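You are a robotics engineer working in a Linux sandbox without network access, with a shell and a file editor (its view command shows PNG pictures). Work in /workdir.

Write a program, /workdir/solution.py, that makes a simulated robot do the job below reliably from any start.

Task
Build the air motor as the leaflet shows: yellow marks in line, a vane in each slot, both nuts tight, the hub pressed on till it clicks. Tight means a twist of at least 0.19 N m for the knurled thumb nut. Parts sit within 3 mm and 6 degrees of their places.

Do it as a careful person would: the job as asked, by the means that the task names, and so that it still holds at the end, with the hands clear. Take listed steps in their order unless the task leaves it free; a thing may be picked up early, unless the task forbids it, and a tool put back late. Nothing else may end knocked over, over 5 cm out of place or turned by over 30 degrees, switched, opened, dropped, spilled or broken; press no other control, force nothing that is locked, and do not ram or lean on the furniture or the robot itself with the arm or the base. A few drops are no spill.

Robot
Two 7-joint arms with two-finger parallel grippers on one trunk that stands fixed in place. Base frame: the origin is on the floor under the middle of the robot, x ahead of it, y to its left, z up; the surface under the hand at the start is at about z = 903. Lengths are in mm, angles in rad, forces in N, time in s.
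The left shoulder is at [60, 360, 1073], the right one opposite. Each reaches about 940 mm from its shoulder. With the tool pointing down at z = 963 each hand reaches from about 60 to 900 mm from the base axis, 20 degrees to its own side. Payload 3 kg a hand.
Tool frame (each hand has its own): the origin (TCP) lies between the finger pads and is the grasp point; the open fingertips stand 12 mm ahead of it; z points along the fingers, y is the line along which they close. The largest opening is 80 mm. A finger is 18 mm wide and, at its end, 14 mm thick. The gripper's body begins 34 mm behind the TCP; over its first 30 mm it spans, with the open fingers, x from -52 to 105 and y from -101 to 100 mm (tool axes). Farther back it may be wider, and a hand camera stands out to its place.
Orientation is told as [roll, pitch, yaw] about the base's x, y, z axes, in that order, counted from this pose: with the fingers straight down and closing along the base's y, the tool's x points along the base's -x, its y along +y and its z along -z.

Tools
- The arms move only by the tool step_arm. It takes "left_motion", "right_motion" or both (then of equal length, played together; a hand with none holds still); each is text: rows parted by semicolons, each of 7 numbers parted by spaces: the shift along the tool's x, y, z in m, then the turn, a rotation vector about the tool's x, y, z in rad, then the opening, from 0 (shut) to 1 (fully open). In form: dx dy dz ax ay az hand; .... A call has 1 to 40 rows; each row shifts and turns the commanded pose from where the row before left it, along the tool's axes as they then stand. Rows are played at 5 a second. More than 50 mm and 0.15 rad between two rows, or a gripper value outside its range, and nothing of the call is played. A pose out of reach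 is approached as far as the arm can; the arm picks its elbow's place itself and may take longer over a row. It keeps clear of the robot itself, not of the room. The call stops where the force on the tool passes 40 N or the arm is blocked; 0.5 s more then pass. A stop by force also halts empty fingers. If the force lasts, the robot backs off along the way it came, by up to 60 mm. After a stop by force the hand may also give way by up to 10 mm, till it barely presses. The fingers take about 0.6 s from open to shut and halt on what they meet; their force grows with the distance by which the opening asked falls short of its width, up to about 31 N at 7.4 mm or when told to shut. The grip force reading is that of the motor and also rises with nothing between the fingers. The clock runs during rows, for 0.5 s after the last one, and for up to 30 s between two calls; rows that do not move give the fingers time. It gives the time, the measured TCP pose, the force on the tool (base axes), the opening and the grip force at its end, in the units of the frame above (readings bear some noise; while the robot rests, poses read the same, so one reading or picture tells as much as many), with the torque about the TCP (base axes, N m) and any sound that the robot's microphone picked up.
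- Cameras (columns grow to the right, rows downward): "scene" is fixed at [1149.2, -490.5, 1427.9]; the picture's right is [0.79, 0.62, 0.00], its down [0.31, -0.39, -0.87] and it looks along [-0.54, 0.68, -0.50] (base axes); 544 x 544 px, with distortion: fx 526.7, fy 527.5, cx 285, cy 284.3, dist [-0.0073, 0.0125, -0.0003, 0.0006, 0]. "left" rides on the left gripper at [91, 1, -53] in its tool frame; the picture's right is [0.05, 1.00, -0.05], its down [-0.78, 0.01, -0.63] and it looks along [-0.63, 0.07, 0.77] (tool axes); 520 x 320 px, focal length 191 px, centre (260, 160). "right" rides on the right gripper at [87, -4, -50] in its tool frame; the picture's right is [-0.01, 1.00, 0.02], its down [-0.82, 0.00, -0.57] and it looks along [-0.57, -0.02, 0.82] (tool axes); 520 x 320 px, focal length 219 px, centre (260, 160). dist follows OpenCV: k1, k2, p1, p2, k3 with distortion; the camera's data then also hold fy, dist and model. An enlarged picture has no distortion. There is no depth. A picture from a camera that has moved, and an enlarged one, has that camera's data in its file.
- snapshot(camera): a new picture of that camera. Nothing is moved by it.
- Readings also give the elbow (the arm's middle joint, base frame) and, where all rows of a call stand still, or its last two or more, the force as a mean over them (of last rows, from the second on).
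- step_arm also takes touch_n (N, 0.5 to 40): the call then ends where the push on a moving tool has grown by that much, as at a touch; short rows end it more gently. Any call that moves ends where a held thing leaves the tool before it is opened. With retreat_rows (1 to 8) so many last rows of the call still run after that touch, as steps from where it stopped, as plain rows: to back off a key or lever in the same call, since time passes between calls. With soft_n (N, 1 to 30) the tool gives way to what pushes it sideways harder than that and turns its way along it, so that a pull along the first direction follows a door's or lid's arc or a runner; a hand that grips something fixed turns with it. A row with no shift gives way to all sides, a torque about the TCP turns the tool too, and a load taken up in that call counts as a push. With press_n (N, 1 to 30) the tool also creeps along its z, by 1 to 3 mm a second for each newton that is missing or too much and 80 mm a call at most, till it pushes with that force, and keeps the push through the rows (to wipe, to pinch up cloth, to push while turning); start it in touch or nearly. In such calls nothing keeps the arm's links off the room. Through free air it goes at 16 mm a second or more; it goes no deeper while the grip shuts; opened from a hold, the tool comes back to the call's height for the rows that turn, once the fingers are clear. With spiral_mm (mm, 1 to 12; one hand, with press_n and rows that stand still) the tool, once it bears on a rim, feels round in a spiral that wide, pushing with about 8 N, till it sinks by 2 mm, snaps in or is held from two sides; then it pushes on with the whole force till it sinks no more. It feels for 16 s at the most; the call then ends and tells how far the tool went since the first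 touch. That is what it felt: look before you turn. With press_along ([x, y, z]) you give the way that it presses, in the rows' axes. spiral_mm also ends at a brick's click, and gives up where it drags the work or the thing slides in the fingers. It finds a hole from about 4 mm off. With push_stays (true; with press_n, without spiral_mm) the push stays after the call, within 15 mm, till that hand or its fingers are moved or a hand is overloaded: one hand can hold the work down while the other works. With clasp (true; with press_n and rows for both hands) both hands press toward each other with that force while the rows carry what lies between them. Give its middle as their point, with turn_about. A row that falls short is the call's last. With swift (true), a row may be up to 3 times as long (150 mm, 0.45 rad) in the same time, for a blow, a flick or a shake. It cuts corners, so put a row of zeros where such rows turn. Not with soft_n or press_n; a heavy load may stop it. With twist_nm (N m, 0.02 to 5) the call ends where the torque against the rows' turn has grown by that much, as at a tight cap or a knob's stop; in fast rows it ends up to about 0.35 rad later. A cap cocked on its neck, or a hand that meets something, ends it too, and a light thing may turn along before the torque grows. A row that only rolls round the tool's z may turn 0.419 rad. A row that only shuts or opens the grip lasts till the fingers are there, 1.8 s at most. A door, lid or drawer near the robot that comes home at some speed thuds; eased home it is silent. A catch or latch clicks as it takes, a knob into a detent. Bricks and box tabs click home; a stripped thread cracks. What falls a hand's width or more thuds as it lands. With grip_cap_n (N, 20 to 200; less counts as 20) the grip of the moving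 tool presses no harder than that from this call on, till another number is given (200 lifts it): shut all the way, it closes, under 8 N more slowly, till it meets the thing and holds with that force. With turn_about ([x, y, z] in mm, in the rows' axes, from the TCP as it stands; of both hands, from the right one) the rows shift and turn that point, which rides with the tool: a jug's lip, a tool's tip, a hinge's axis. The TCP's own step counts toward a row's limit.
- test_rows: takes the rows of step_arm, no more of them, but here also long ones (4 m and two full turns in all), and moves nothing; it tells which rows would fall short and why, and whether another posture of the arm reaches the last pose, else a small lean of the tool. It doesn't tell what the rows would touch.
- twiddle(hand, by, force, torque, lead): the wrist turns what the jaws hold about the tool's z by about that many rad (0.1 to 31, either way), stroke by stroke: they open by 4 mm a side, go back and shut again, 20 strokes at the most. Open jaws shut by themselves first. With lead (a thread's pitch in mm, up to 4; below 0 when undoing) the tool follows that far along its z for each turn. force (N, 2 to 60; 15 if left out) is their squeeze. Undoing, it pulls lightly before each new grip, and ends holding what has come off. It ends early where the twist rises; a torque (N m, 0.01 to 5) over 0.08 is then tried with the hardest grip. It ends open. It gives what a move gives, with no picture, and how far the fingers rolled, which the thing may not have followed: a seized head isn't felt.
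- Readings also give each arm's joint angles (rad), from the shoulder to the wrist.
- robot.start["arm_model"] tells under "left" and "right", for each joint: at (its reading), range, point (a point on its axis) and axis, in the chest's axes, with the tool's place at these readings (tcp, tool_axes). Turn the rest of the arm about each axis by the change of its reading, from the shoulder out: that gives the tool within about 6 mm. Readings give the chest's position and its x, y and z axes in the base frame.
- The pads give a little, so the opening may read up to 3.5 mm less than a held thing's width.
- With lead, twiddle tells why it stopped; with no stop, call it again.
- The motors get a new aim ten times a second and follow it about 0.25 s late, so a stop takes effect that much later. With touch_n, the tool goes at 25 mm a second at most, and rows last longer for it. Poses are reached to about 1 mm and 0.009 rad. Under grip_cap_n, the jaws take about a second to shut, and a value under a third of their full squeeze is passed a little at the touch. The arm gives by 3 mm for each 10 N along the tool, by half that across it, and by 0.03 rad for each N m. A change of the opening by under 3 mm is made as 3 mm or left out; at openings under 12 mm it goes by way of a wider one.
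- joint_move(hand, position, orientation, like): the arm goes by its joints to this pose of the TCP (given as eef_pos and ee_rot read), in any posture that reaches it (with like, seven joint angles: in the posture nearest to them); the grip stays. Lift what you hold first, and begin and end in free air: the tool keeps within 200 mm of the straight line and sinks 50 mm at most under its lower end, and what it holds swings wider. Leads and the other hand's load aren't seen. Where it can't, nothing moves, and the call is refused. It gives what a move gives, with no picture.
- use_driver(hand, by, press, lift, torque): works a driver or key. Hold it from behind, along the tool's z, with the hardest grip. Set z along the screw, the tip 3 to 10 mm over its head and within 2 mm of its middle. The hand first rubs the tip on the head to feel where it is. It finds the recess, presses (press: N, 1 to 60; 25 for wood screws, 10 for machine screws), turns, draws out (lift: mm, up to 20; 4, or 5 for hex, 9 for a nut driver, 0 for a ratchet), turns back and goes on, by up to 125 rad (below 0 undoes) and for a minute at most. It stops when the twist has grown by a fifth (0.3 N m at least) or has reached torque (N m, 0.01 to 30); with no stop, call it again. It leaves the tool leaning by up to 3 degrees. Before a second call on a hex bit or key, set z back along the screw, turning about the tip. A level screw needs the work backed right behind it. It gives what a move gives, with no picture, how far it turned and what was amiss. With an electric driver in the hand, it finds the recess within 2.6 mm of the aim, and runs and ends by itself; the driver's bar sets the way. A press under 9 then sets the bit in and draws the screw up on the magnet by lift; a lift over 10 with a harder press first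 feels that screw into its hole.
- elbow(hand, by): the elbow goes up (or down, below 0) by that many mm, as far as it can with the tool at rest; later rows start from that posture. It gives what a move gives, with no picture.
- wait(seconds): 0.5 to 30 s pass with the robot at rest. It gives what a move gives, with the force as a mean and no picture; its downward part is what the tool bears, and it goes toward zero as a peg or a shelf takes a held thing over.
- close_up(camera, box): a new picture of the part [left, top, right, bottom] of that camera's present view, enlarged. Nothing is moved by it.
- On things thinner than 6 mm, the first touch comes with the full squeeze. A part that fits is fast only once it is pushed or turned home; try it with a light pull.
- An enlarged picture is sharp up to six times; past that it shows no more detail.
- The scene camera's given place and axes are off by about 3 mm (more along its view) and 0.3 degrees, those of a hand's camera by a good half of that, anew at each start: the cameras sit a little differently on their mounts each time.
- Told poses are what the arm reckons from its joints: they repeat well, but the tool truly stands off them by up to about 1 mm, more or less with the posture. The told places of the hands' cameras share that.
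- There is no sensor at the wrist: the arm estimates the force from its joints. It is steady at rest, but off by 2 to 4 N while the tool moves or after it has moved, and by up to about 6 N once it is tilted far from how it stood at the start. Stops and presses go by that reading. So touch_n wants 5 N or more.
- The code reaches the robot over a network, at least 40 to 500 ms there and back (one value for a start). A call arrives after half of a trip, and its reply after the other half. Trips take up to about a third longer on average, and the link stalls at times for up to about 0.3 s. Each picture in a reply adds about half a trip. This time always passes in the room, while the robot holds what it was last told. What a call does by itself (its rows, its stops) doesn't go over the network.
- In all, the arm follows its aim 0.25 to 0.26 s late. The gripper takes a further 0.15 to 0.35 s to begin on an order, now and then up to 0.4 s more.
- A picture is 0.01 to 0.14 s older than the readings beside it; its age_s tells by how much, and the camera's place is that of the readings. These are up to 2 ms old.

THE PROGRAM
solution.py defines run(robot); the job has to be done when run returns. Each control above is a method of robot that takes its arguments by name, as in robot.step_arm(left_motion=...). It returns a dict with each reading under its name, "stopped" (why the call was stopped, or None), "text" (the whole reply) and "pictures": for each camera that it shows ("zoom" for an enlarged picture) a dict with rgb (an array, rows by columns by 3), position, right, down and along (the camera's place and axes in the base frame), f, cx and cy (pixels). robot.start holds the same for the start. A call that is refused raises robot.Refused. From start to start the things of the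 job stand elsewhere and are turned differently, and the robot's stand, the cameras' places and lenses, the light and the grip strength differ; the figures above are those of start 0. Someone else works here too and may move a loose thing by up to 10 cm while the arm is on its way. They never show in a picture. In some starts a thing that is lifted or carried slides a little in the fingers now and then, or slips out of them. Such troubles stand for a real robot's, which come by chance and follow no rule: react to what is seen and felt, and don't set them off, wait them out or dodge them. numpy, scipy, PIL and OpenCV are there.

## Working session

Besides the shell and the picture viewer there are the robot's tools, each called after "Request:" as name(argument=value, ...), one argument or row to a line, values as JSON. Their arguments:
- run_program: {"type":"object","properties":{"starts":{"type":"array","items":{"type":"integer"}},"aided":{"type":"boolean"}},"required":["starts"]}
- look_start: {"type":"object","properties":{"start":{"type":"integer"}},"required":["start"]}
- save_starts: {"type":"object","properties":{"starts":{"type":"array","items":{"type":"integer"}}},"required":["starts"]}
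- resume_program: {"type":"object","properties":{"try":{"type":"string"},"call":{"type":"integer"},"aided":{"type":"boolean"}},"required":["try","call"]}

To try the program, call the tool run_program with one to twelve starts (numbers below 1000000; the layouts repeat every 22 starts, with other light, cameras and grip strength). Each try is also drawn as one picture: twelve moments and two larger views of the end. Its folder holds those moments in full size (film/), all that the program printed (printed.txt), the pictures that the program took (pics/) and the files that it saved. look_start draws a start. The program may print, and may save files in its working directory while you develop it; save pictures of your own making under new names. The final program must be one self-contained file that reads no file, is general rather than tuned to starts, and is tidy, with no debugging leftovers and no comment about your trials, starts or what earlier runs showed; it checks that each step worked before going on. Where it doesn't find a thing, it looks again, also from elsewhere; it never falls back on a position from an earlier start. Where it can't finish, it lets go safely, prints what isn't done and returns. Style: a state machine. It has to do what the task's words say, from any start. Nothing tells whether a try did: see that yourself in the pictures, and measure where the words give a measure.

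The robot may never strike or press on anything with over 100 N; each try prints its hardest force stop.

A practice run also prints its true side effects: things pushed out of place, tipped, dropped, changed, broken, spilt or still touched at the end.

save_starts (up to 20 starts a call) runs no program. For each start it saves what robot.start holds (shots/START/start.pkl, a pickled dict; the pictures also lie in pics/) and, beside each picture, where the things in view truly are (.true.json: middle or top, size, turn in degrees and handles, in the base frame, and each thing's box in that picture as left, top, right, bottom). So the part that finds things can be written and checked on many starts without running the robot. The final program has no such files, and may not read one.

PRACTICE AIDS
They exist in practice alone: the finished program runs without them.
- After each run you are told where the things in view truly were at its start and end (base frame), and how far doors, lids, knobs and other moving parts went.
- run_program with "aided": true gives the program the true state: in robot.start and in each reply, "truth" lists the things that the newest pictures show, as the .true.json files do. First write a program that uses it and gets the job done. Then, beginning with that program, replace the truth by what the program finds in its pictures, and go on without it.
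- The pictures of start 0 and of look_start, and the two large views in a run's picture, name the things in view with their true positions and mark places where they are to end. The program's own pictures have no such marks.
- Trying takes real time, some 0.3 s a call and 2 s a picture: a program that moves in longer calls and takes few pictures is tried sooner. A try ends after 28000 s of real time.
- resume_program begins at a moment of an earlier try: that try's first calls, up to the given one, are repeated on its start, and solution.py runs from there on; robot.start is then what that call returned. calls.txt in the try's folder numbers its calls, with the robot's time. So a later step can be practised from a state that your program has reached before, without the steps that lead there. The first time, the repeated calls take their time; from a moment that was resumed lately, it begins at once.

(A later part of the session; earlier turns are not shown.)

View /workdir/tmp/m.png

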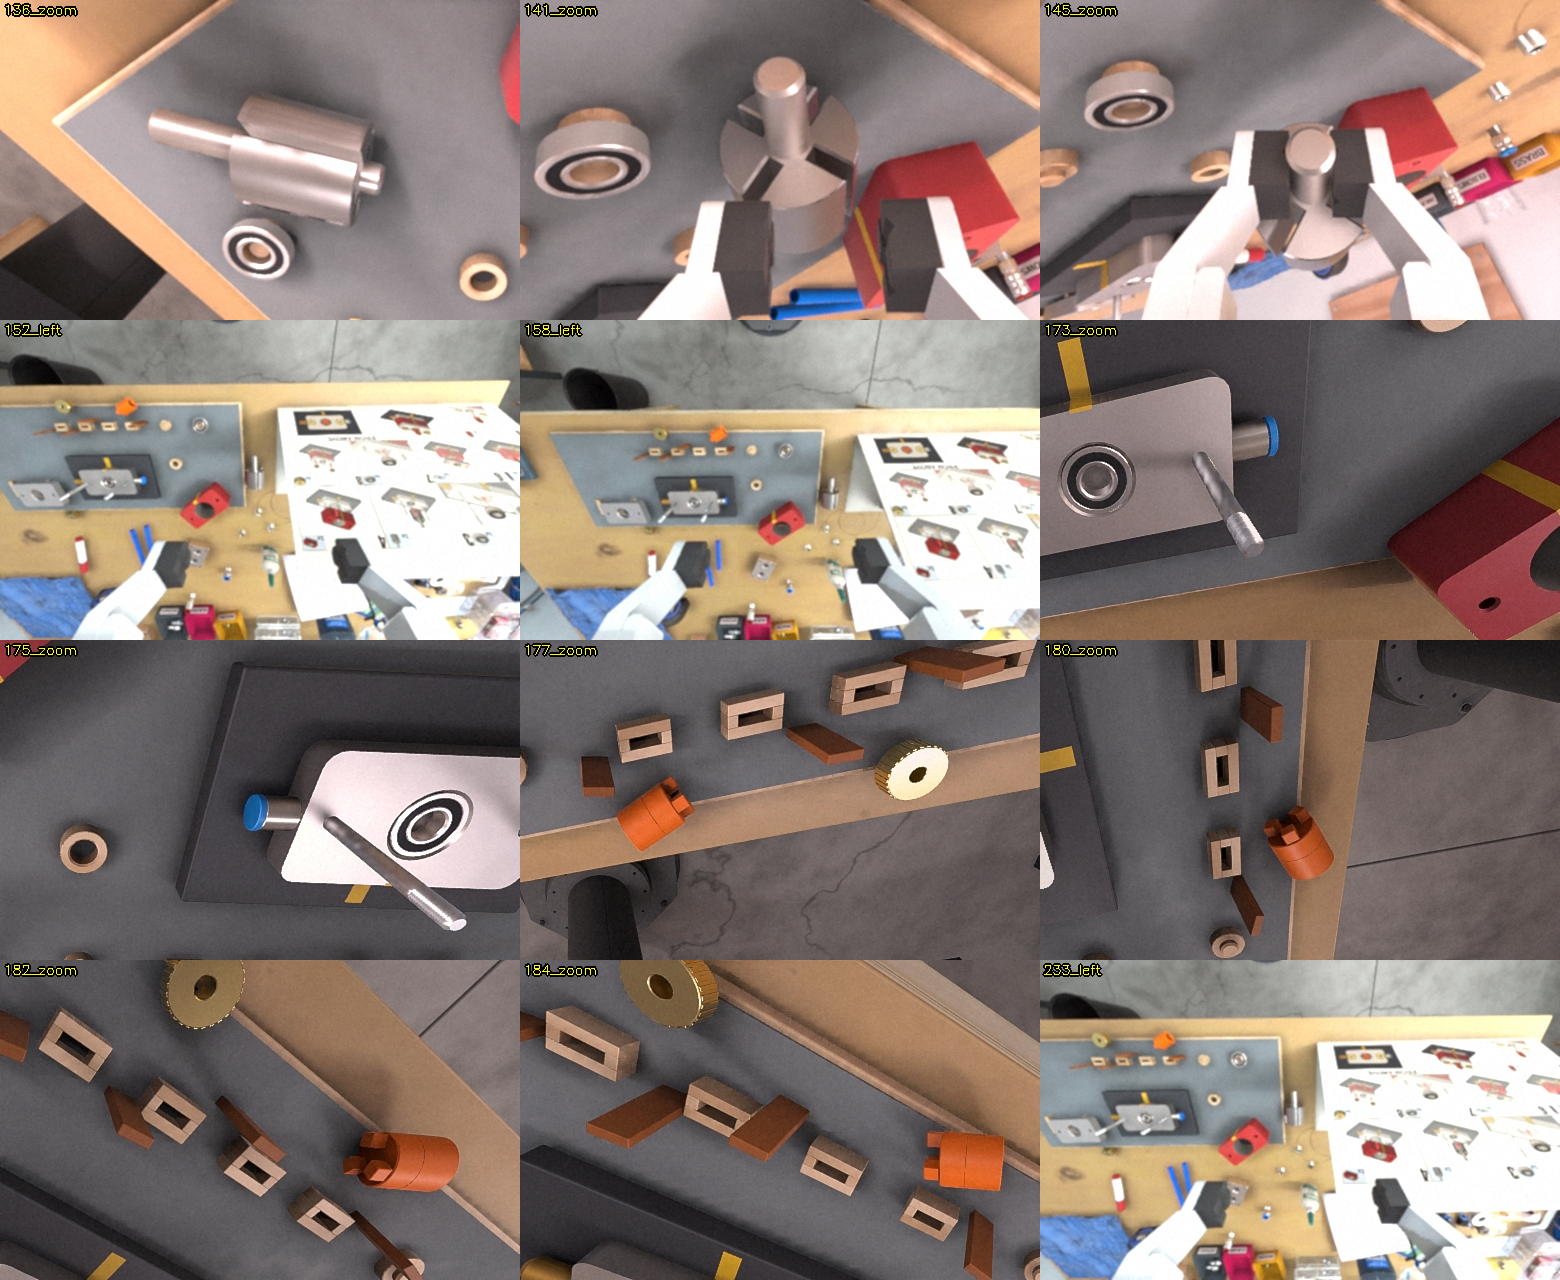

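```bash
cd /workdir && cat src/g_find.py; cat dev/harness.py; cat dev/cktest.py; cat dev/plantest.py
```

```text
# ---------------------------------------------------------------- finding things

# Colours against the grey board: ranges of log(red / green), log(green / blue) and log(brightness).
PAINTS = {
    "cylinder": ((0.5, 4.0), (-0.9, 1.6), (-1.2, 2.0)),
    "plate": ((-0.15, 0.22), (-0.17, 0.25), (-0.3, 2.0)),
    "bearing": ((-0.2, 0.25), (-0.2, 0.5), (-3.0, 2.0)),
    "hub": ((0.38, 1.6), (0.08, 4.0), (-0.6, 2.0)),
    "vane": ((0.27, 0.9), (0.03, 1.3), (-1.0, 0.8)),
    "rotor": ((-0.2, 0.25), (-0.2, 0.4), (-3.0, 2.0)),
    "nut": ((-0.06, 0.45), (0.15, 1.5), (-1.2, 2.0)),
    "mark": ((-0.1, 0.55), (0.5, 4.0), (-0.5, 2.0)),
}
# How each part can lie, the likely ways and the others: turns about its x and y in degrees,
# and how far a peg or a rest may hold it above the floor.
RESTS = {
    "cylinder": ([(0, 0, 0)], [(0, 180, 0), (90, 0, 0), (-90, 0, 0), (0, 90, 0), (0, -90, 0)]),
    "plate": ([(0, 0, 5)], [(0, 0, 0), (0, 180, 2), (90, 0, 0)]),
    "bearing": ([(0, 0, 7), (0, 0, 0)], [(0, 90, 0)]),
    "hub": ([(0, 90, 0), (0, 0, 0)], [(0, 180, 0)]),
    "vane": ([(0, 0, 0)], [(90, 0, 0), (0, 90, 0)]),
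    "rotor": ([(0, 0, 0), (0, 90, 0)], [(0, 28, 0)]),
    "nut": ([(0, 0, 0), (0, 48, 0), (0, 90, 0)], [(0, 180, 0)]),
}


def board_colour(bench, views):
    """The colour that the grey board has in enlarged pictures."""
    points = Area(bench.board, bench.board_half).spots(8)
    shown = [(view, view.project(points)) for view in views]
    return np.median(np.vstack([sample(view.rgb, pixels[None])[0, view.inside(pixels)] for view, pixels in shown]), axis=0)


def paint_map(bench, view, paint):
    """Where a view has one of the colours."""
    logs = np.log((view.rgb + 3) / (bench.grey + 3))
    tints = logs[..., 0] - logs[..., 1], logs[..., 1] - logs[..., 2], logs.max(2)
    shown = np.all([(low < tint) & (tint < high) for tint, (low, high) in zip(tints, PAINTS[paint])], axis=0)
    glare = (view.rgb.max(2) > 235) & (view.rgb.min(2) > 190) & (paint == "nut")
    return (shown | glare).astype(np.float32)


def busy_map(view, radius):
    """Where a view shows edges, or has no room between them for a disc of that many pixels."""
    smooth = np.pad((view.tensor[1:-1, 1:-1, ::2].sum(2) < 2.5).astype(np.uint8), 1)
    cramped = (cv2.distanceTransform(smooth, cv2.DIST_L2, 5) < radius).astype(np.uint8)
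    return cv2.distanceTransform(cramped, cv2.DIST_L2, 5) >= radius


def mean_over_views(views, images, points):
    """The mean, over the views that show each point, of an image that goes with each view."""
    total, count = np.zeros(len(points)), np.zeros(len(points))
    for view, image in zip(views, images):
        pixels = view.project(points)
        shown = view.inside(pixels)
        total[shown] += image[tuple(np.rint(pixels[shown]).astype(int).T[::-1])]
        count += shown
    return total / np.maximum(count, 1)


def painted(bench, views, paint, points):
    """The share of the points that show one of the colours."""
    return mean_over_views(views, [paint_map(bench, view, paint) for view in views], points).mean()


def slots_astray(bench, view):
    """By how many slots the fitted vanes stand further on than they are thought to."""
    shown, filled = [], []
    for slot in bench.fitted("rotor")[0].pose @ spins(4):
        top = carry(slot, (lattice((2, 0.5, 0), 0.5) + (VANE_RADIUS + 1, 0, ROTOR_FACE)) * bench.size)
        shown.append((painted(bench, [view], "vane", top) - 0.05) * view.unscreened(top, bench.others()).all())
        filled.append(any(length((vane.middle - top.mean(0))[:2]) < 8 for vane in bench.fitted("vane")))
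    return max(range(4), key=lambda count: np.roll(filled, count) @ shown)


def resting(shape, attitude, point):
    """The pose with the shape's middle over a point and its lowest part at that point's height."""
    pose = placed(attitude, point - attitude[:3, :3] @ shape.middle)
    return raised(pose, point[2] - carry(pose, shape.skin)[:, 2].min())


def upended(thing):
    return thing.pose @ shift(z=thing.shape.height) @ DOWN


def peaks(points, scores, apart, count):
    """The indices of the best points that lie some way apart."""
    chosen, scores = [], scores.copy()
    while len(chosen) < count and len(scores) and scores.max() > 0:
        chosen.append(scores.argmax())
        scores[np.linalg.norm(points - points[chosen[-1]], axis=1) < apart] = 0
    return chosen


def twisted(shape, pose, twists):
    return [turned(pose, twist, carry(pose, shape.middle)) for twist in twists]


def hunts(shape, poses, views, moves, slack, others=()):
    """For each pose, the shift of it whose edges meet the pictures' best; the best of these first."""
    scores = np.array([scan(shape, pose, moves, views, slack, others) for pose in poses])
    return [shift(*moves[scores[k].argmax()]) @ poses[k] for k in np.argsort(-scores.max(1))]


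def hunt(*arguments):
    return hunts(*arguments)[0]


def attitudes_of(kind, steepest=np.inf):
    """The ways in which a part can lie, the upright one first, up to about a given tilt."""
    angles = sorted({rest[:2] for rests in RESTS[kind] for rest in rests}, key=lambda pair: (np.hypot(*pair), pair))
    return [turn(*pair) for pair in np.radians(angles) if length(pair) < steepest + 0.3]


def settled(bench, thing):
    """The pose into which a thing that was let go will have tipped."""
    up = max((attitude[2, :3] for attitude in attitudes_of(thing.kind)), key=lambda axis: axis @ thing.pose[2, :3])
    pose = turned(thing.pose, np.cross(thing.pose[:3, :3] @ up, UP) * (up[2] > 0.9))
    return resting(thing.shape, pose, np.r_[carry(pose, thing.shape.middle)[:2], bench.floor(thing.middle)])


def stereo(one, other):
    """Points on whatever has texture, from two wide views taken a short way apart."""
    baseline = other.eye - one.eye
    across = unit(np.cross(one.pose[:3, 2], baseline))
    grid = lattice((300, 380), 1).reshape(601, 761, 2) / one.focal
    rays = grid @ [across, unit(baseline)] + np.cross(unit(baseline), across)
    pixels = [view.project(view.eye + 1000 * rays) for view in (one, other)]
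    images = [sample(160 * np.sqrt(view.rgb / np.median(view.rgb)), where).clip(0, 255).astype(np.uint8)
              for view, where in zip((one, other), pixels)]
    matcher = cv2.StereoSGBM_create(0, 112, 7, 600, 4000, disp12MaxDiff=1, uniquenessRatio=15,
                                    speckleWindowSize=150, speckleRange=1)
    parallax = matcher.compute(*images) / 16
    textured = np.abs(cv2.Scharr(images[0], cv2.CV_32F, 1, 0, scale=1 / 32)).max(2) > 2
    keep = (parallax > 5) & textured & one.inside(pixels[0], 6)
    points = one.eye + rays[keep] * (one.focal * length(baseline) / parallax[keep])[:, None]
    points = points[other.inside(other.project(points), 6) & one.unscreened(points) & other.unscreened(points)]
    cells, counts = np.unique(np.rint(points / 5), axis=0, return_counts=True)
    return 5 * cells[counts > 1]


def find_base(views):
    """The best fit of the motor's base: a light deck with a yellow mark on a dark foot."""
    shape = kit_shapes(1.0)["base"]
    middle = np.mean([view.eye for view in views], axis=0) * [1, 1, 0] + [250, 0, TABLE_HEIGHT + BOARD_THICKNESS]
    spots = middle + lattice((300, 600, 0), 4)
    lights = [np.log(view.rgb.mean(2) + 3) for view in views]
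    yellows = [cv2.dilate(np.log((view.rgb[..., :2].min(2) + 20) / (view.rgb[..., 2] + 20)), np.ones((7, 7))) for view in views]
    deck = [(x, y, DECK) for x in (-28, 28) for y in (-14, 14)]
    foot = [(x, y, 16) for x in (-70, 70) for y in (-30, 30)] + [(x, -40, 16) for x in (-30, 30)]
    guesses = []
    for attitude in spins(60):
        near = spots[mean_over_views(views, yellows, spots + carry(attitude, (0, -38, 16))) > 0.25]
        light, dark = ([mean_over_views(views, lights, near + p) for p in carry(attitude, probes)] for probes in (deck, foot))
        contrast = np.min(light, axis=0) - np.max(dark, axis=0)
        guesses += [(contrast[k], placed(attitude, near[k])) for k in peaks(near, contrast, 40, 2)]
    fits = []
    for _, guess in sorted(guesses, key=lambda entry: -entry[0])[:8]:
        guess = hunt(shape, twisted(shape, guess, lattice((0, 0, 0.16), 0.05)), views, lattice((12, 12, 16), 4), 3.0)
        fits.append(fit(shape, guess, views, (8, 8, 8, 0, 0, 0.1), widths=(4, 2.5, 1.5, 1), size_spread=0.05))
    return max(fits, key=lambda found: found.support, default=None)


def inner_points(shape, count):
    """Points spread a little way inside a shape's surface."""
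    skin = shape.skin[np.linspace(0, len(shape.skin) - 1, count).astype(int)]
    return shape.middle + 0.8 * (skin - shape.middle)


def ribbing(view, pose, block):
    """From 0 to 1, how clearly the near side of a rod shows ribs along its axis."""
    points = np.vstack([carry(pose, ring(block.radius, z)) for z in np.linspace(block.low + 2.5, block.high - 2.5, 3)])
    outward = np.tile(ring(1, 0) @ pose[:3, :3].T, (3, 1))
    facing = np.maximum((outward * unit(view.eye - points)).sum(1), 0) ** 2
    pixels = view.project(points)
    run = unit(view.project(points + pose[:3, 2]) - pixels)
    tensor = sample(cv2.blur(view.tensor, (5, 5)), pixels[None])[0]
    return np.average(view.edge_strength(tensor, run[:, 1], -run[:, 0])[1], weights=facing + 1e-9)


def runs_on(thing, views):
    """How well the thing fits when slid both ways, against how well it fits as it is: about 1 along a straight edge."""
    scores = scan(thing.shape, thing.pose, np.vstack([np.zeros(3), ring(15, 0)[1:]]), views, 1.2 + thing.shape.reach / 40)
    return scores[1:].reshape(2, -1).mean(0).max() / max(scores[0], 0.01)


class Finder:
    """Looks for one kind of part in a set of views."""

    def __init__(self, bench, kind, views, centre, without=None):
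        self.bench, self.kind, self.shape, self.views = bench, kind, bench.shapes[kind], views
        self.without = without
        self.others = [(thing.shape, thing.pose) for thing in bench.things if thing is not without and thing.merit > SURE]
        self.masks = {view: paint_map(bench, view, kind) * busy_map(view, 0.6 * self.shape.reach * view.pixels_per_mm(centre))
                      for view in views}

    def ranking(self, points):
        """For each point, the views' numbers in the order of how large and how whole they show a part there."""
        merits = []
        for view in self.views:
            pixels, scale = view.project(points), view.pixels_per_mm(points)
            merits.append(np.minimum(np.minimum(pixels, view.size - pixels).min(-1), scale * self.shape.reach))
        return np.argsort(merits, axis=0)[::-1].T

    def fill(self, views, points):
        """The share of each row of points at which the views show something of the right colour."""
        share = mean_over_views(views, [self.masks[view] for view in views], points.reshape(-1, 3))
        return np.minimum(share.reshape(points.shape[:-1]).mean(-1) / (0.7 if self.kind in ("cylinder", "vane") else 0.9), 1)

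    def room(self, points):
        """How far each point lies outside the things that are known."""
        return np.min([block.distance(carry(inverse(pose), points)) for shape, pose in self.others for block in shape.blocks], axis=0)

    def guesses(self, spots, attitude, count):
        """Rough poses, with their scores, in which the part would rest on one of the spots."""
        shape = self.shape
        middles = spots + carry(resting(shape, attitude, np.zeros(3)), shape.middle)
        window = (int(shape.reach * self.views[0].pixels_per_mm(spots.mean(0))) + 1,) * 2
        middles = middles[mean_over_views(self.views, [cv2.blur(self.masks[view], window) for view in self.views], middles) > 0.15]
        middles = middles[self.room(middles) > 1]
        upright = abs(attitude[2, 2]) > 0.99
        turns = spins(1 if upright and self.kind in ("bearing", "nut") else 48 if shape.reach > 35 else 24)
        turns = turns[:len(turns) // 2] if upright and self.kind in ("plate", "rotor", "vane") else turns
        poses = turns @ attitude @ shift(*-shape.middle)
        scores = np.zeros((len(middles), len(poses)))
        patches = np.c_[self.ranking(middles)[:, :2], np.rint((middles - spots.mean(0))[:, :2] / 130)].astype(int)
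        for patch in np.unique(patches, axis=0):
            inside = np.flatnonzero((patches == patch).all(1))
            centre, views = middles[inside].mean(0), [self.views[k] for k in patch[:2]]
            for k, pose in enumerate(poses):
                fill = self.fill(views, middles[inside, None] + carry(pose, inner_points(shape, 16)))
                filled = inside[fill > 0.65]
                if len(filled):
                    edges = scan(shape, shift(*centre) @ pose, middles[filled] - centre, views, 1.2 + shape.reach / 40,
                                 step=2.0 if shape.reach < 35 else 5.0)
                    scores[filled, k] = edges * fill[fill > 0.65] * self.bench.homeliness(middles[filled])
        return [(scores[k].max(), shift(*middles[k]) @ poses[scores[k].argmax()])
                for k in peaks(middles, scores.max(1), 0.5 * shape.reach, count)]

    def rate(self, guess):
        """The thing that fits best near a pose. Its merit tells how well edges, colours and the floor bear it out."""
        bench, kind, shape, others = self.bench, self.kind, self.shape, self.others
        views = [self.views[k] for k in self.ranking(carry(guess, shape.middle))[:3]]
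        found = fit(shape, guess, views, (3, 3, 3, 0.15, 0.15, 0.2), others, widths=(2.0, 1.2, 0.6, 0.3))
        if kind in ("rotor", "hub"):
            twists = np.radians(np.arange(0, 120, 7.5))[:, None] * found.pose[:3, 2]
            guess = hunt(shape, twisted(shape, found.pose, twists), views, lattice((2, 2, 2), 1), 1.0)
            found = fit(shape, guess, views, (2, 2, 2, 0.1, 0.1, 0.1), others, widths=(1.5, 0.8, 0.4, 0.3))
        thing = Thing(kind, shape, found.pose)
        if kind in REVERSIBLE and found.pose[2, 2] < 0:
            thing.pose = upended(thing)
        sunk = np.percentile(bench.floor(thing.skin) - thing.skin[:, 2], 98)
        inner = carry(thing.pose, inner_points(shape, 100))
        thing.merit = found.support * self.fill(views, inner) * np.clip(1.2 - 0.1 * sunk, 0.3, 1) * np.mean(self.room(inner) > -1)
        tilt = tilt_of(thing.pose)
        if tilt > 2:
            thing.merit *= 0.87
        elif kind == "cylinder":
            mark = carry(thing.pose, (lattice((2, 1, 0), 1) + (0, -25.8, 39.7)) * bench.size)
            thing.merit *= 0.75 + 0.25 * painted(bench, views, "mark", mark)
        elif kind == "nut":
            thing.merit *= 1 + np.sin(tilt) * (np.mean([ribbing(view, thing.pose, shape.blocks[0]) for view in views[:2]]) - 0.25)
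        if kind == "vane" or kind != "nut" and np.sin(tilt) > 0.8:
            thing.merit *= np.clip(2 - 1.6 * runs_on(thing, views), 0.4, 1)
        return thing

    def find(self, area, count, anyhow, poses=()):
        """Up to count things within an area or near the given poses, the best first.

        With anyhow, they may also lie in unlikely ways and on top of other things.
        """
        bench, shape, (likely, unlikely) = self.bench, self.shape, RESTS[self.kind]
        spots = area.spots(1.5 + shape.reach / 30) * [1, 1, 0]
        edge = bench.beyond_board(spots)
        tops = Relief(bench, area.centre[:3, 3], length(area.half) + 5, 4.0, self.without, cluttered=False).under(spots)
        spots = np.vstack([spots[edge < 10] + bench.board_top * UP, spots[edge > -5] + bench.table_top * UP,
                           tops[(tops[:, 2] > bench.board_top + 5) & anyhow]])
        guesses = [guess for about_x, about_y, prop in likely + unlikely * anyhow
                   for guess in self.guesses(spots + prop * bench.size * UP, turn(*np.radians([about_x, about_y])), 2 * count)]
        guesses = [*poses, *(pose for _, pose in sorted(guesses, key=lambda entry: -entry[0])[:3 * count + 3])]
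        if self.kind == "cylinder":
            guesses += [guess @ BACKWARD for guess in guesses]
        elif self.kind == "rotor":
            body = shape.blocks[0]
            guesses += [guess @ shift(z=body.low + body.high) @ DOWN for guess in guesses if tilt_of(guess) > 1]
        things = [self.rate(guess) for guess in guesses]
        return distinct(things)[:count]


def distinct(things):
    """Finds of one kind without their doubles, the best first."""
    chosen = []
    for thing in sorted(things, key=lambda entry: -entry.merit):
        if all(length(thing.middle - other.middle) > 0.6 * thing.shape.reach for other in chosen):
            chosen.append(thing)
    return chosen


def take_stock(bench, area, tiles, sought):
    """Renew the finds within an area. The kind that is sought may lie in any way."""
    bench.leads = [thing for thing in bench.leads if not area.holds(thing.middle)]
    for kind, count in KIT.items():
        if len(bench.fitted(kind)) == count:
            continue
        spare = 2 if bench.shapes[kind].reach > 30 else 8
        finds = Finder(bench, kind, tiles, area.centre[:3, 3]).find(area, count + spare, kind == sought)
        for thing in finds:
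            disproofs = sum(dud.kind == kind and length(dud.middle - thing.middle) < 8 for dud in bench.duds)
            thing.merit *= 0.6 ** disproofs * bench.homeliness(thing.middle)
        finds += [thing for thing in bench.leads if thing.kind == kind]
        bench.leads = [thing for thing in bench.leads if thing.kind != kind] + distinct(finds)


def tall_bodies(bench, cloud):
    """The points of large things beside the board. These are seen only in part, so they are made higher and deeper."""
    heights, edge = cloud[:, 2] - bench.floor(cloud), bench.beyond_board(cloud)
    cloud = apart_from(bench.things, cloud[(heights > 24) & (heights < 300) & (edge > -15) & (edge < 450)])
    if not len(cloud):
        return cloud
    cells = tuple(((cloud - cloud.min(0)) // 10).astype(int).T)
    filled = np.zeros(np.max(cells, axis=1) + 1, bool)
    filled[cells] = True
    bodies = ndimage.label(filled, np.ones((3, 3, 3)))[0]
    cloud = cloud[np.bincount(bodies.ravel())[bodies[cells]] > 50]
    grown = [cloud + share * (cloud[:, 2:] - bench.table_top - 24) * (UP + bench.base.pose[:3, 1]) + aside
             for share in (0, 0.08, 0.16, 0.24) for aside in lattice((5, 5, 0), 5)[::2]]
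    return 5 * np.unique(np.rint(np.vstack(grown) / 5), axis=0)


def map_clutter(bench, area, tiles, cloud):
    """Add the tall things round an area, and renew what shows on the board within it."""
    spots = area.spots(3)
    spots = spots[bench.beyond_board(spots) < -6]
    busy = [cv2.dilate((view.tensor[..., ::2].sum(2) > 12).astype(np.float32), np.ones((9, 9))) for view in tiles]
    smudges = spots[mean_over_views(tiles, busy, spots) > 0.7] + SMUDGE * UP
    bench.smudges = np.vstack([bench.smudges[~area.holds(bench.smudges)], smudges])
    bench.tall = np.unique(np.vstack([bench.tall, tall_bodies(bench, cloud)]), axis=0)
"""Dev only: logs calls and fits, saves overlays and checkpoints. exec'd after the joined source."""
import sys,os,pickle,time,re,traceback,glob
np.set_printoptions(precision=2,suppress=True,linewidth=220)
MAXCALLS=900; MAXWALL=7000; T0=time.time()
class Proxy:
    def __init__(s,r,n=0): s.r=r; s.start=r.start; s.Refused=r.Refused; s.n=n
    def __getattr__(s,name):
        def call(**k):
            s.n+=1
            if s.n>MAXCALLS or time.time()-T0>MAXWALL: raise RuntimeError('guard')
            r=getattr(s.r,name)(**k)
            if name not in('snapshot','close_up'):
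                h=k.get('hand') or ('left' if 'left_motion' in k else 'right')
                m=k.get(h+'_motion','')
                o={a:(np.round(b,2).tolist() if a!='hand' else b) for a,b in k.items() if 'motion' not in a}
                extra=[l for l in r['text'].splitlines() if not re.match(r'(left|right)[_ ](eef|ee_|cont|ft_|grip|joint|elbow|mean)|chest|time_s|stops so',l)]
                print(f"  #{s.n} {r['time_s']:.0f}s {name[:4]} {h[0]} {m.count(';')+1}r {o or ''} p{np.array(r[h+'_eef_pos'])} F{np.array(r[h+'_contact_force'])} T{np.array(r[h+'_ft_torque'])} w{r[h+'_gripper_width']} g{r[h+'_grip_force']:.0f} q{np.array(r[h+'_joint angles'])[[2,3,6]]}",re.sub(r'the force on the tool changed by as much.*?tool got','touch',' / '.join(extra))[:500])
            return r
        return call
_fit=fit; SHOW=[0]
def overlay(view,shape,pose,others,size=1.):
    im=np.ascontiguousarray(view.rgb[...,::-1].clip(0,255).astype('u1'))
    for q in view.project(view.outline(shape,pose,1.0 if shape.reach<45 else 2.0,others,size)[0]):
        if np.abs(q).max()<2000: cv2.circle(im,tuple(int(x) for x in np.round(q*16)),9,(0,255,0),-1,cv2.LINE_AA,4)
    return im
def fit(shape,pose,views,spread,others=(),**k):
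    f=_fit(shape,pose,views,spread,others,**k)
    who=sys._getframe(1).f_code.co_name
    if who not in QUIET and not (who=='find_base' and len(views)==2):
        A=k.get('axes',np.eye(4))[:3,:3]
        kind=[n for n,s in (JOB.bench.shapes.items() if JOB.bench else []) if s is shape]
        SHOW[0]+=1
        print(f"  fit{SHOW[0]:03d} {who} {kind} sup {f.support:.2f} d{(carry(f.pose,shape.middle)-carry(pose,shape.middle))@A} r{np.degrees(turn_between(pose,f.pose))@A} at{carry(f.pose,shape.middle)} tilt {np.degrees(tilt_of(f.pose)):.1f}"+(f" size {f.size:.4f}" if abs(f.size-1)>1e-4 else ''))
        cv2.imwrite(f'fits/{SHOW[0]:03d}.jpg',np.hstack([overlay(v,shape,f.pose,others,f.size) for v in views[:3]]))
    return f
QUIET={'rate','<listcomp>','<genexpr>'}
_find=Finder.find
def _find2(self,*a,**k):
    t=time.process_time(); r=_find(self,*a,**k)
    print('  found',self.kind,f'{time.process_time()-t:.0f}s',' | '.join(f'{t.merit:.2f} {t.middle.round()} t{np.degrees(tilt_of(t.pose)):.0f}' for t in r[:6]))
    if len(self.views)<3 and r:
        SHOW[0]+=1; cv2.imwrite(f'fits/{SHOW[0]:03d}.jpg',np.hstack([overlay(v,r[0].shape,r[0].pose,self.others) for v in self.views])); print(f'  fit{SHOW[0]:03d} INSPECT {self.kind} {r[0].merit:.2f}')
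    return r
Finder.find=_find2
_feel=Arm.feel_down
def _feel2(self,*a,**k):
    r=_feel(self,*a,**k); print(f'  left {sys._getframe(1).f_code.co_name} {r:.1f}'); return r
Arm.feel_down=_feel2
_painted=painted
def painted(*a):
    r=_painted(*a); L=sys._getframe(1).f_locals
    if 'seat' in L: print(f"CHECK {L['step'].name} sup {L['found'].support:.2f} paint {r:.2f}",carry(L['found'].pose,L['top'])-carry(L['seat'],L['top']),f"tilt {np.degrees(tilt_of(L['found'].pose)):.1f}")
    return r
_plan=Planner.plan
def plan_move(*a,**k):
    t=time.process_time(); p=_plan(*a,**k)
    print(f'  plan {time.process_time()-t:.1f}s',p and f'{p.arm.name} cost {p.cost:.2f} grip {p.grip.cost:.2f} at{p.grip.pose[:3,3]} z{p.grip.pose[:3,2]} pick {p.pick.cost:.2f} z{p.pick.pose[:3,2]} x{p.pick.pose[:3,0]}'); return p
Planner.plan=plan_move
class Saver(pickle.Pickler):
    def persistent_id(s,o):
        if isinstance(o,Proxy): return 'robot'
        if isinstance(o,View): return 'none'
        if isinstance(o,State): return 'state:'+o.name
        if isinstance(o,Step): return 'step:'+o.name
        if isinstance(o,type) and globals().get(o.__name__) is o and o.__module__==__name__: return 'class:'+o.__name__
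class Loader(pickle.Unpickler):
    def persistent_load(s,p):
        k,_,n=p.partition(':')
        return {'robot':lambda:ROBOT,'none':lambda:None,'state':lambda:State[n],'class':lambda:globals()[n],'step':lambda:[x for x in STEPS if x.name==n][0]}[k]()
_view_of=Arm.view_of
def view_of(self,picture):
    v=_view_of(self,picture)
    with open('views.pkl','ab') as f: pickle.dump(dict(n=ROBOT.n,state=JOB.state.name,step=JOB.todo[0].name if JOB.todo else '',hand=self.name,tool=self.pose,width=self.width,pose=v.pose,f=picture['f'],cx=picture['cx'],cy=picture['cy'],png=cv2.imencode('.png',np.ascontiguousarray(picture['rgb']))[1]),f)
    return v
Arm.view_of=view_of
def run(robot):
    global JOB,ROBOT
    out=sys.stdout; sys.stdout=open('log.txt','w',buffering=1)
    os.makedirs('fits',exist_ok=True); os.makedirs('ck',exist_ok=True)
    ROBOT=Proxy(robot)
    if robot.start['time_s']>1:
        JOB=Loader(open(f'/workdir/runs/{RESUME[0]}/ck/{RESUME[1]}.pkl','rb')).load(); ROBOT.n=int(RESUME[1].split('_')[0])
    else: JOB=Assembly(ROBOT)
    for k,v in dict(missed=False,doubt=1.0).items(): JOB.__dict__.setdefault(k,v)
    upgrade(JOB)
    def wrap(name):
        f=getattr(Assembly,name)
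        def g(self):
            step=self.todo[0].name if self.todo else 'done'
            print(f'== {name} ({step}) call {ROBOT.n} cpu {time.process_time():.0f}')
            Saver(open(f'ck/{ROBOT.n}_{name}.pkl','wb')).dump(self)
            if (name,step)==STOP or name==STOP: return State.END
            return f(self)
        setattr(Assembly,name,g)
    for st in State:
        if hasattr(Assembly,st.name.lower()): wrap(st.name.lower())
    try:
        if 'experiment' in globals(): experiment(JOB)
        else: JOB.run()
    except Exception: traceback.print_exc(file=sys.stdout); print(traceback.format_exc()[-300:],file=out)
    import resource
    print('todo',len(JOB.todo),'calls',ROBOT.n,f'cpu {time.process_time():.0f}','MB',resource.getrusage(0).ru_maxrss//1024,file=out); sys.stdout=out
RESUME=STOP=None
START=int(re.search(r'start(\d+)',os.getcwd()+'start0').group(1))
from common import *
G=dev(); globals().update(G); cv2.setNumThreads(1)
src=open('/workdir/dev/droptest.py').read(); exec(src[src.index('def attempt'):src.index('def advance')])
src=open('/workdir/dev/why.py').read(); exec(src[src.index('def why(job'):src.index("if __name__")])
for a in sys.argv[1:]:
    r,c=a.split(':'); job=ck('*'+r,c); t=time.time()
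    if os.environ.get('WHY'): why(job)
    print(a,job.step.name,'>'.join(attempt(job,job.thing,np.random.default_rng(0))),f'{time.time()-t:.0f}s')
from common import *
G=load('*'); globals().update(G); cv2.setNumThreads(1)
rng=np.random.default_rng(int(os.environ.get('SEED',0)))
class R: pass
def world(n):
    T=truth_of(n); r=R(); r.start=pickle.load(open(f'/workdir/shots/{n}/start.pkl','rb'))
    job=Assembly(r); f=f'/workdir/tmp/stock{n}.pkl'; leads=[]; dz=0
    if os.path.exists(f):
        S=pickle.load(open(f,'rb')); b=Bench(S['pose'],float(os.environ.get('SIZE',S['size']))); c=S['clutter']; low=c[:,2]<b.board_top+4
        b.tall,b.smudges=c[~low],c[low]; leads=[Thing(k,b.shapes[k],p) for k,p,m in S['leads']]; dz=b.board_top-T['base'][2]
    else:
        b=Bench(shift(*T['base'])@turn(z=T['yaw']),float(os.environ.get('SIZE',T['s']))); b.smudges=carry(b.at(-55,-105,3),lattice((155,10,0),4))
    job.bench=b
    for t in T['things']:
        c=np.array(t['centre'])+[0,0,dz]
        m=[l for l in leads if l.kind==t['kind'] and length(l.middle-c)<6 and abs(np.degrees(tilt_of(l.pose))-t['tilt'])<15]
        S=b.shapes[t['kind']]; yaw=np.radians(t['yaw']) if t['tilt']<20 else rng.uniform(0,6.28)
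        A=m[0].pose if m and t['tilt']>3 else turn(z=yaw)@turn(y=np.radians(t['tilt']))
        c[2]=b.board_top+(c[2]-b.board_top)*b.size/T['s']
        b.leads.append(Thing(t['kind'],S,placed(A,c-A[:3,:3]@S.middle)))
    if leads and 'cloud' in pickle.load(open(f,'rb')): b.tall=tall_bodies(b,pickle.load(open(f,'rb'))['cloud'])
    return job
if __name__=='__main__':
  for n in (map(int,sys.argv[1:]) if sys.argv[1:] else range(22)):
    job=world(n); b=job.bench; out=[];t0=time.time()
    while job.todo:
        st=job.step; o=[]
        th=b.likeliest(st.kind)[0]; p=None
        for k in range(4*(st.kind in os.environ.get('KINDS',st.kind))):
            th=job.thing=min(b.likeliest(st.kind),key=lambda l:l.refusals)
            try:
                if job.plan() is State.TURN_ROTOR:
                    e=min(job.seats(),key=lambda e:e[1])
                    job.bench.spin_rotor(wrapped(yaw_of(b.base.pose[:3,1])-yaw_of(e[0][:3,0]))); continue
            except Setback: o.append('NONE'); 
            if not job.way:
                if th.refusals>1 or len(b.likeliest(st.kind))<2: break
                continue
            p=job.way; o.append(f"{p.arm.name[0]}{p.cost:.1f}/{180-np.degrees(tilt_of(p.pick.pose)):.0f}"+f"(w{p.grip.width:.0f}s{np.degrees(p.grip.skew):.0f})"*int(p.grip.cost>=2))
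            held=shift(*rng.normal(0,[.6,.2,.6]))@turn(*rng.normal(0,.012,3))@inverse(p.grip.pose)
            re,_=plan_delivery(b,p.arm,th,held,p.grip.release,p.goals)
            if np.isinf(re.cost): o.append('BAD'); break
            if p.goals.on_motor: break
            th.pose=p.goals.poses[re.index]; th.pose=settled(b,th)
        if len(o)>1 or 'NONE' in o or p and p.cost>1.5: out.append(st.kind[:3]+':'+'>'.join(o))
        th.pose=min(job.seats(),key=lambda s:s[1])[0]; b.leads.remove(th)
        if st.kind=='rotor': th.pose=th.pose@turn(z=.1)
        b.built.append(th)
        job.thing=th
        if st.finish and st.kind in os.environ.get('KINDS',st.kind):
            def tr(bench,arm,goal,joints,load=None): arm.joints=joints
            Assembly.park.__globals__['travel']=tr; job.sight_motor=lambda:np.eye(4); J=[a.joints for a in job.arms]
            try:
                tool=job.hover_over(raised(th.pose,th.shape.height),*((0,28) if st.kind=='nut' else (FINGERTIP,st.straddle))); l=180-np.degrees(tilt_of(tool))
                if st.kind=='nut':
                    a,c=job.stroke(tool)
                    if c-a<2.5 or l>1: out.append(f'[nut lean{l:.0f} stroke{c-a:.1f}]')
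                elif l>1: out.append(f'[press {st.kind[:3]} {l:.0f}]')
            except Setback: out.append(f'[{st.kind} NOHOVER]')
            for a,j in zip(job.arms,J): a.joints=j
        job.todo.pop(0)
    print(n,' '.join(out),f'{time.time()-t0:.0f}s',flush=True)
```

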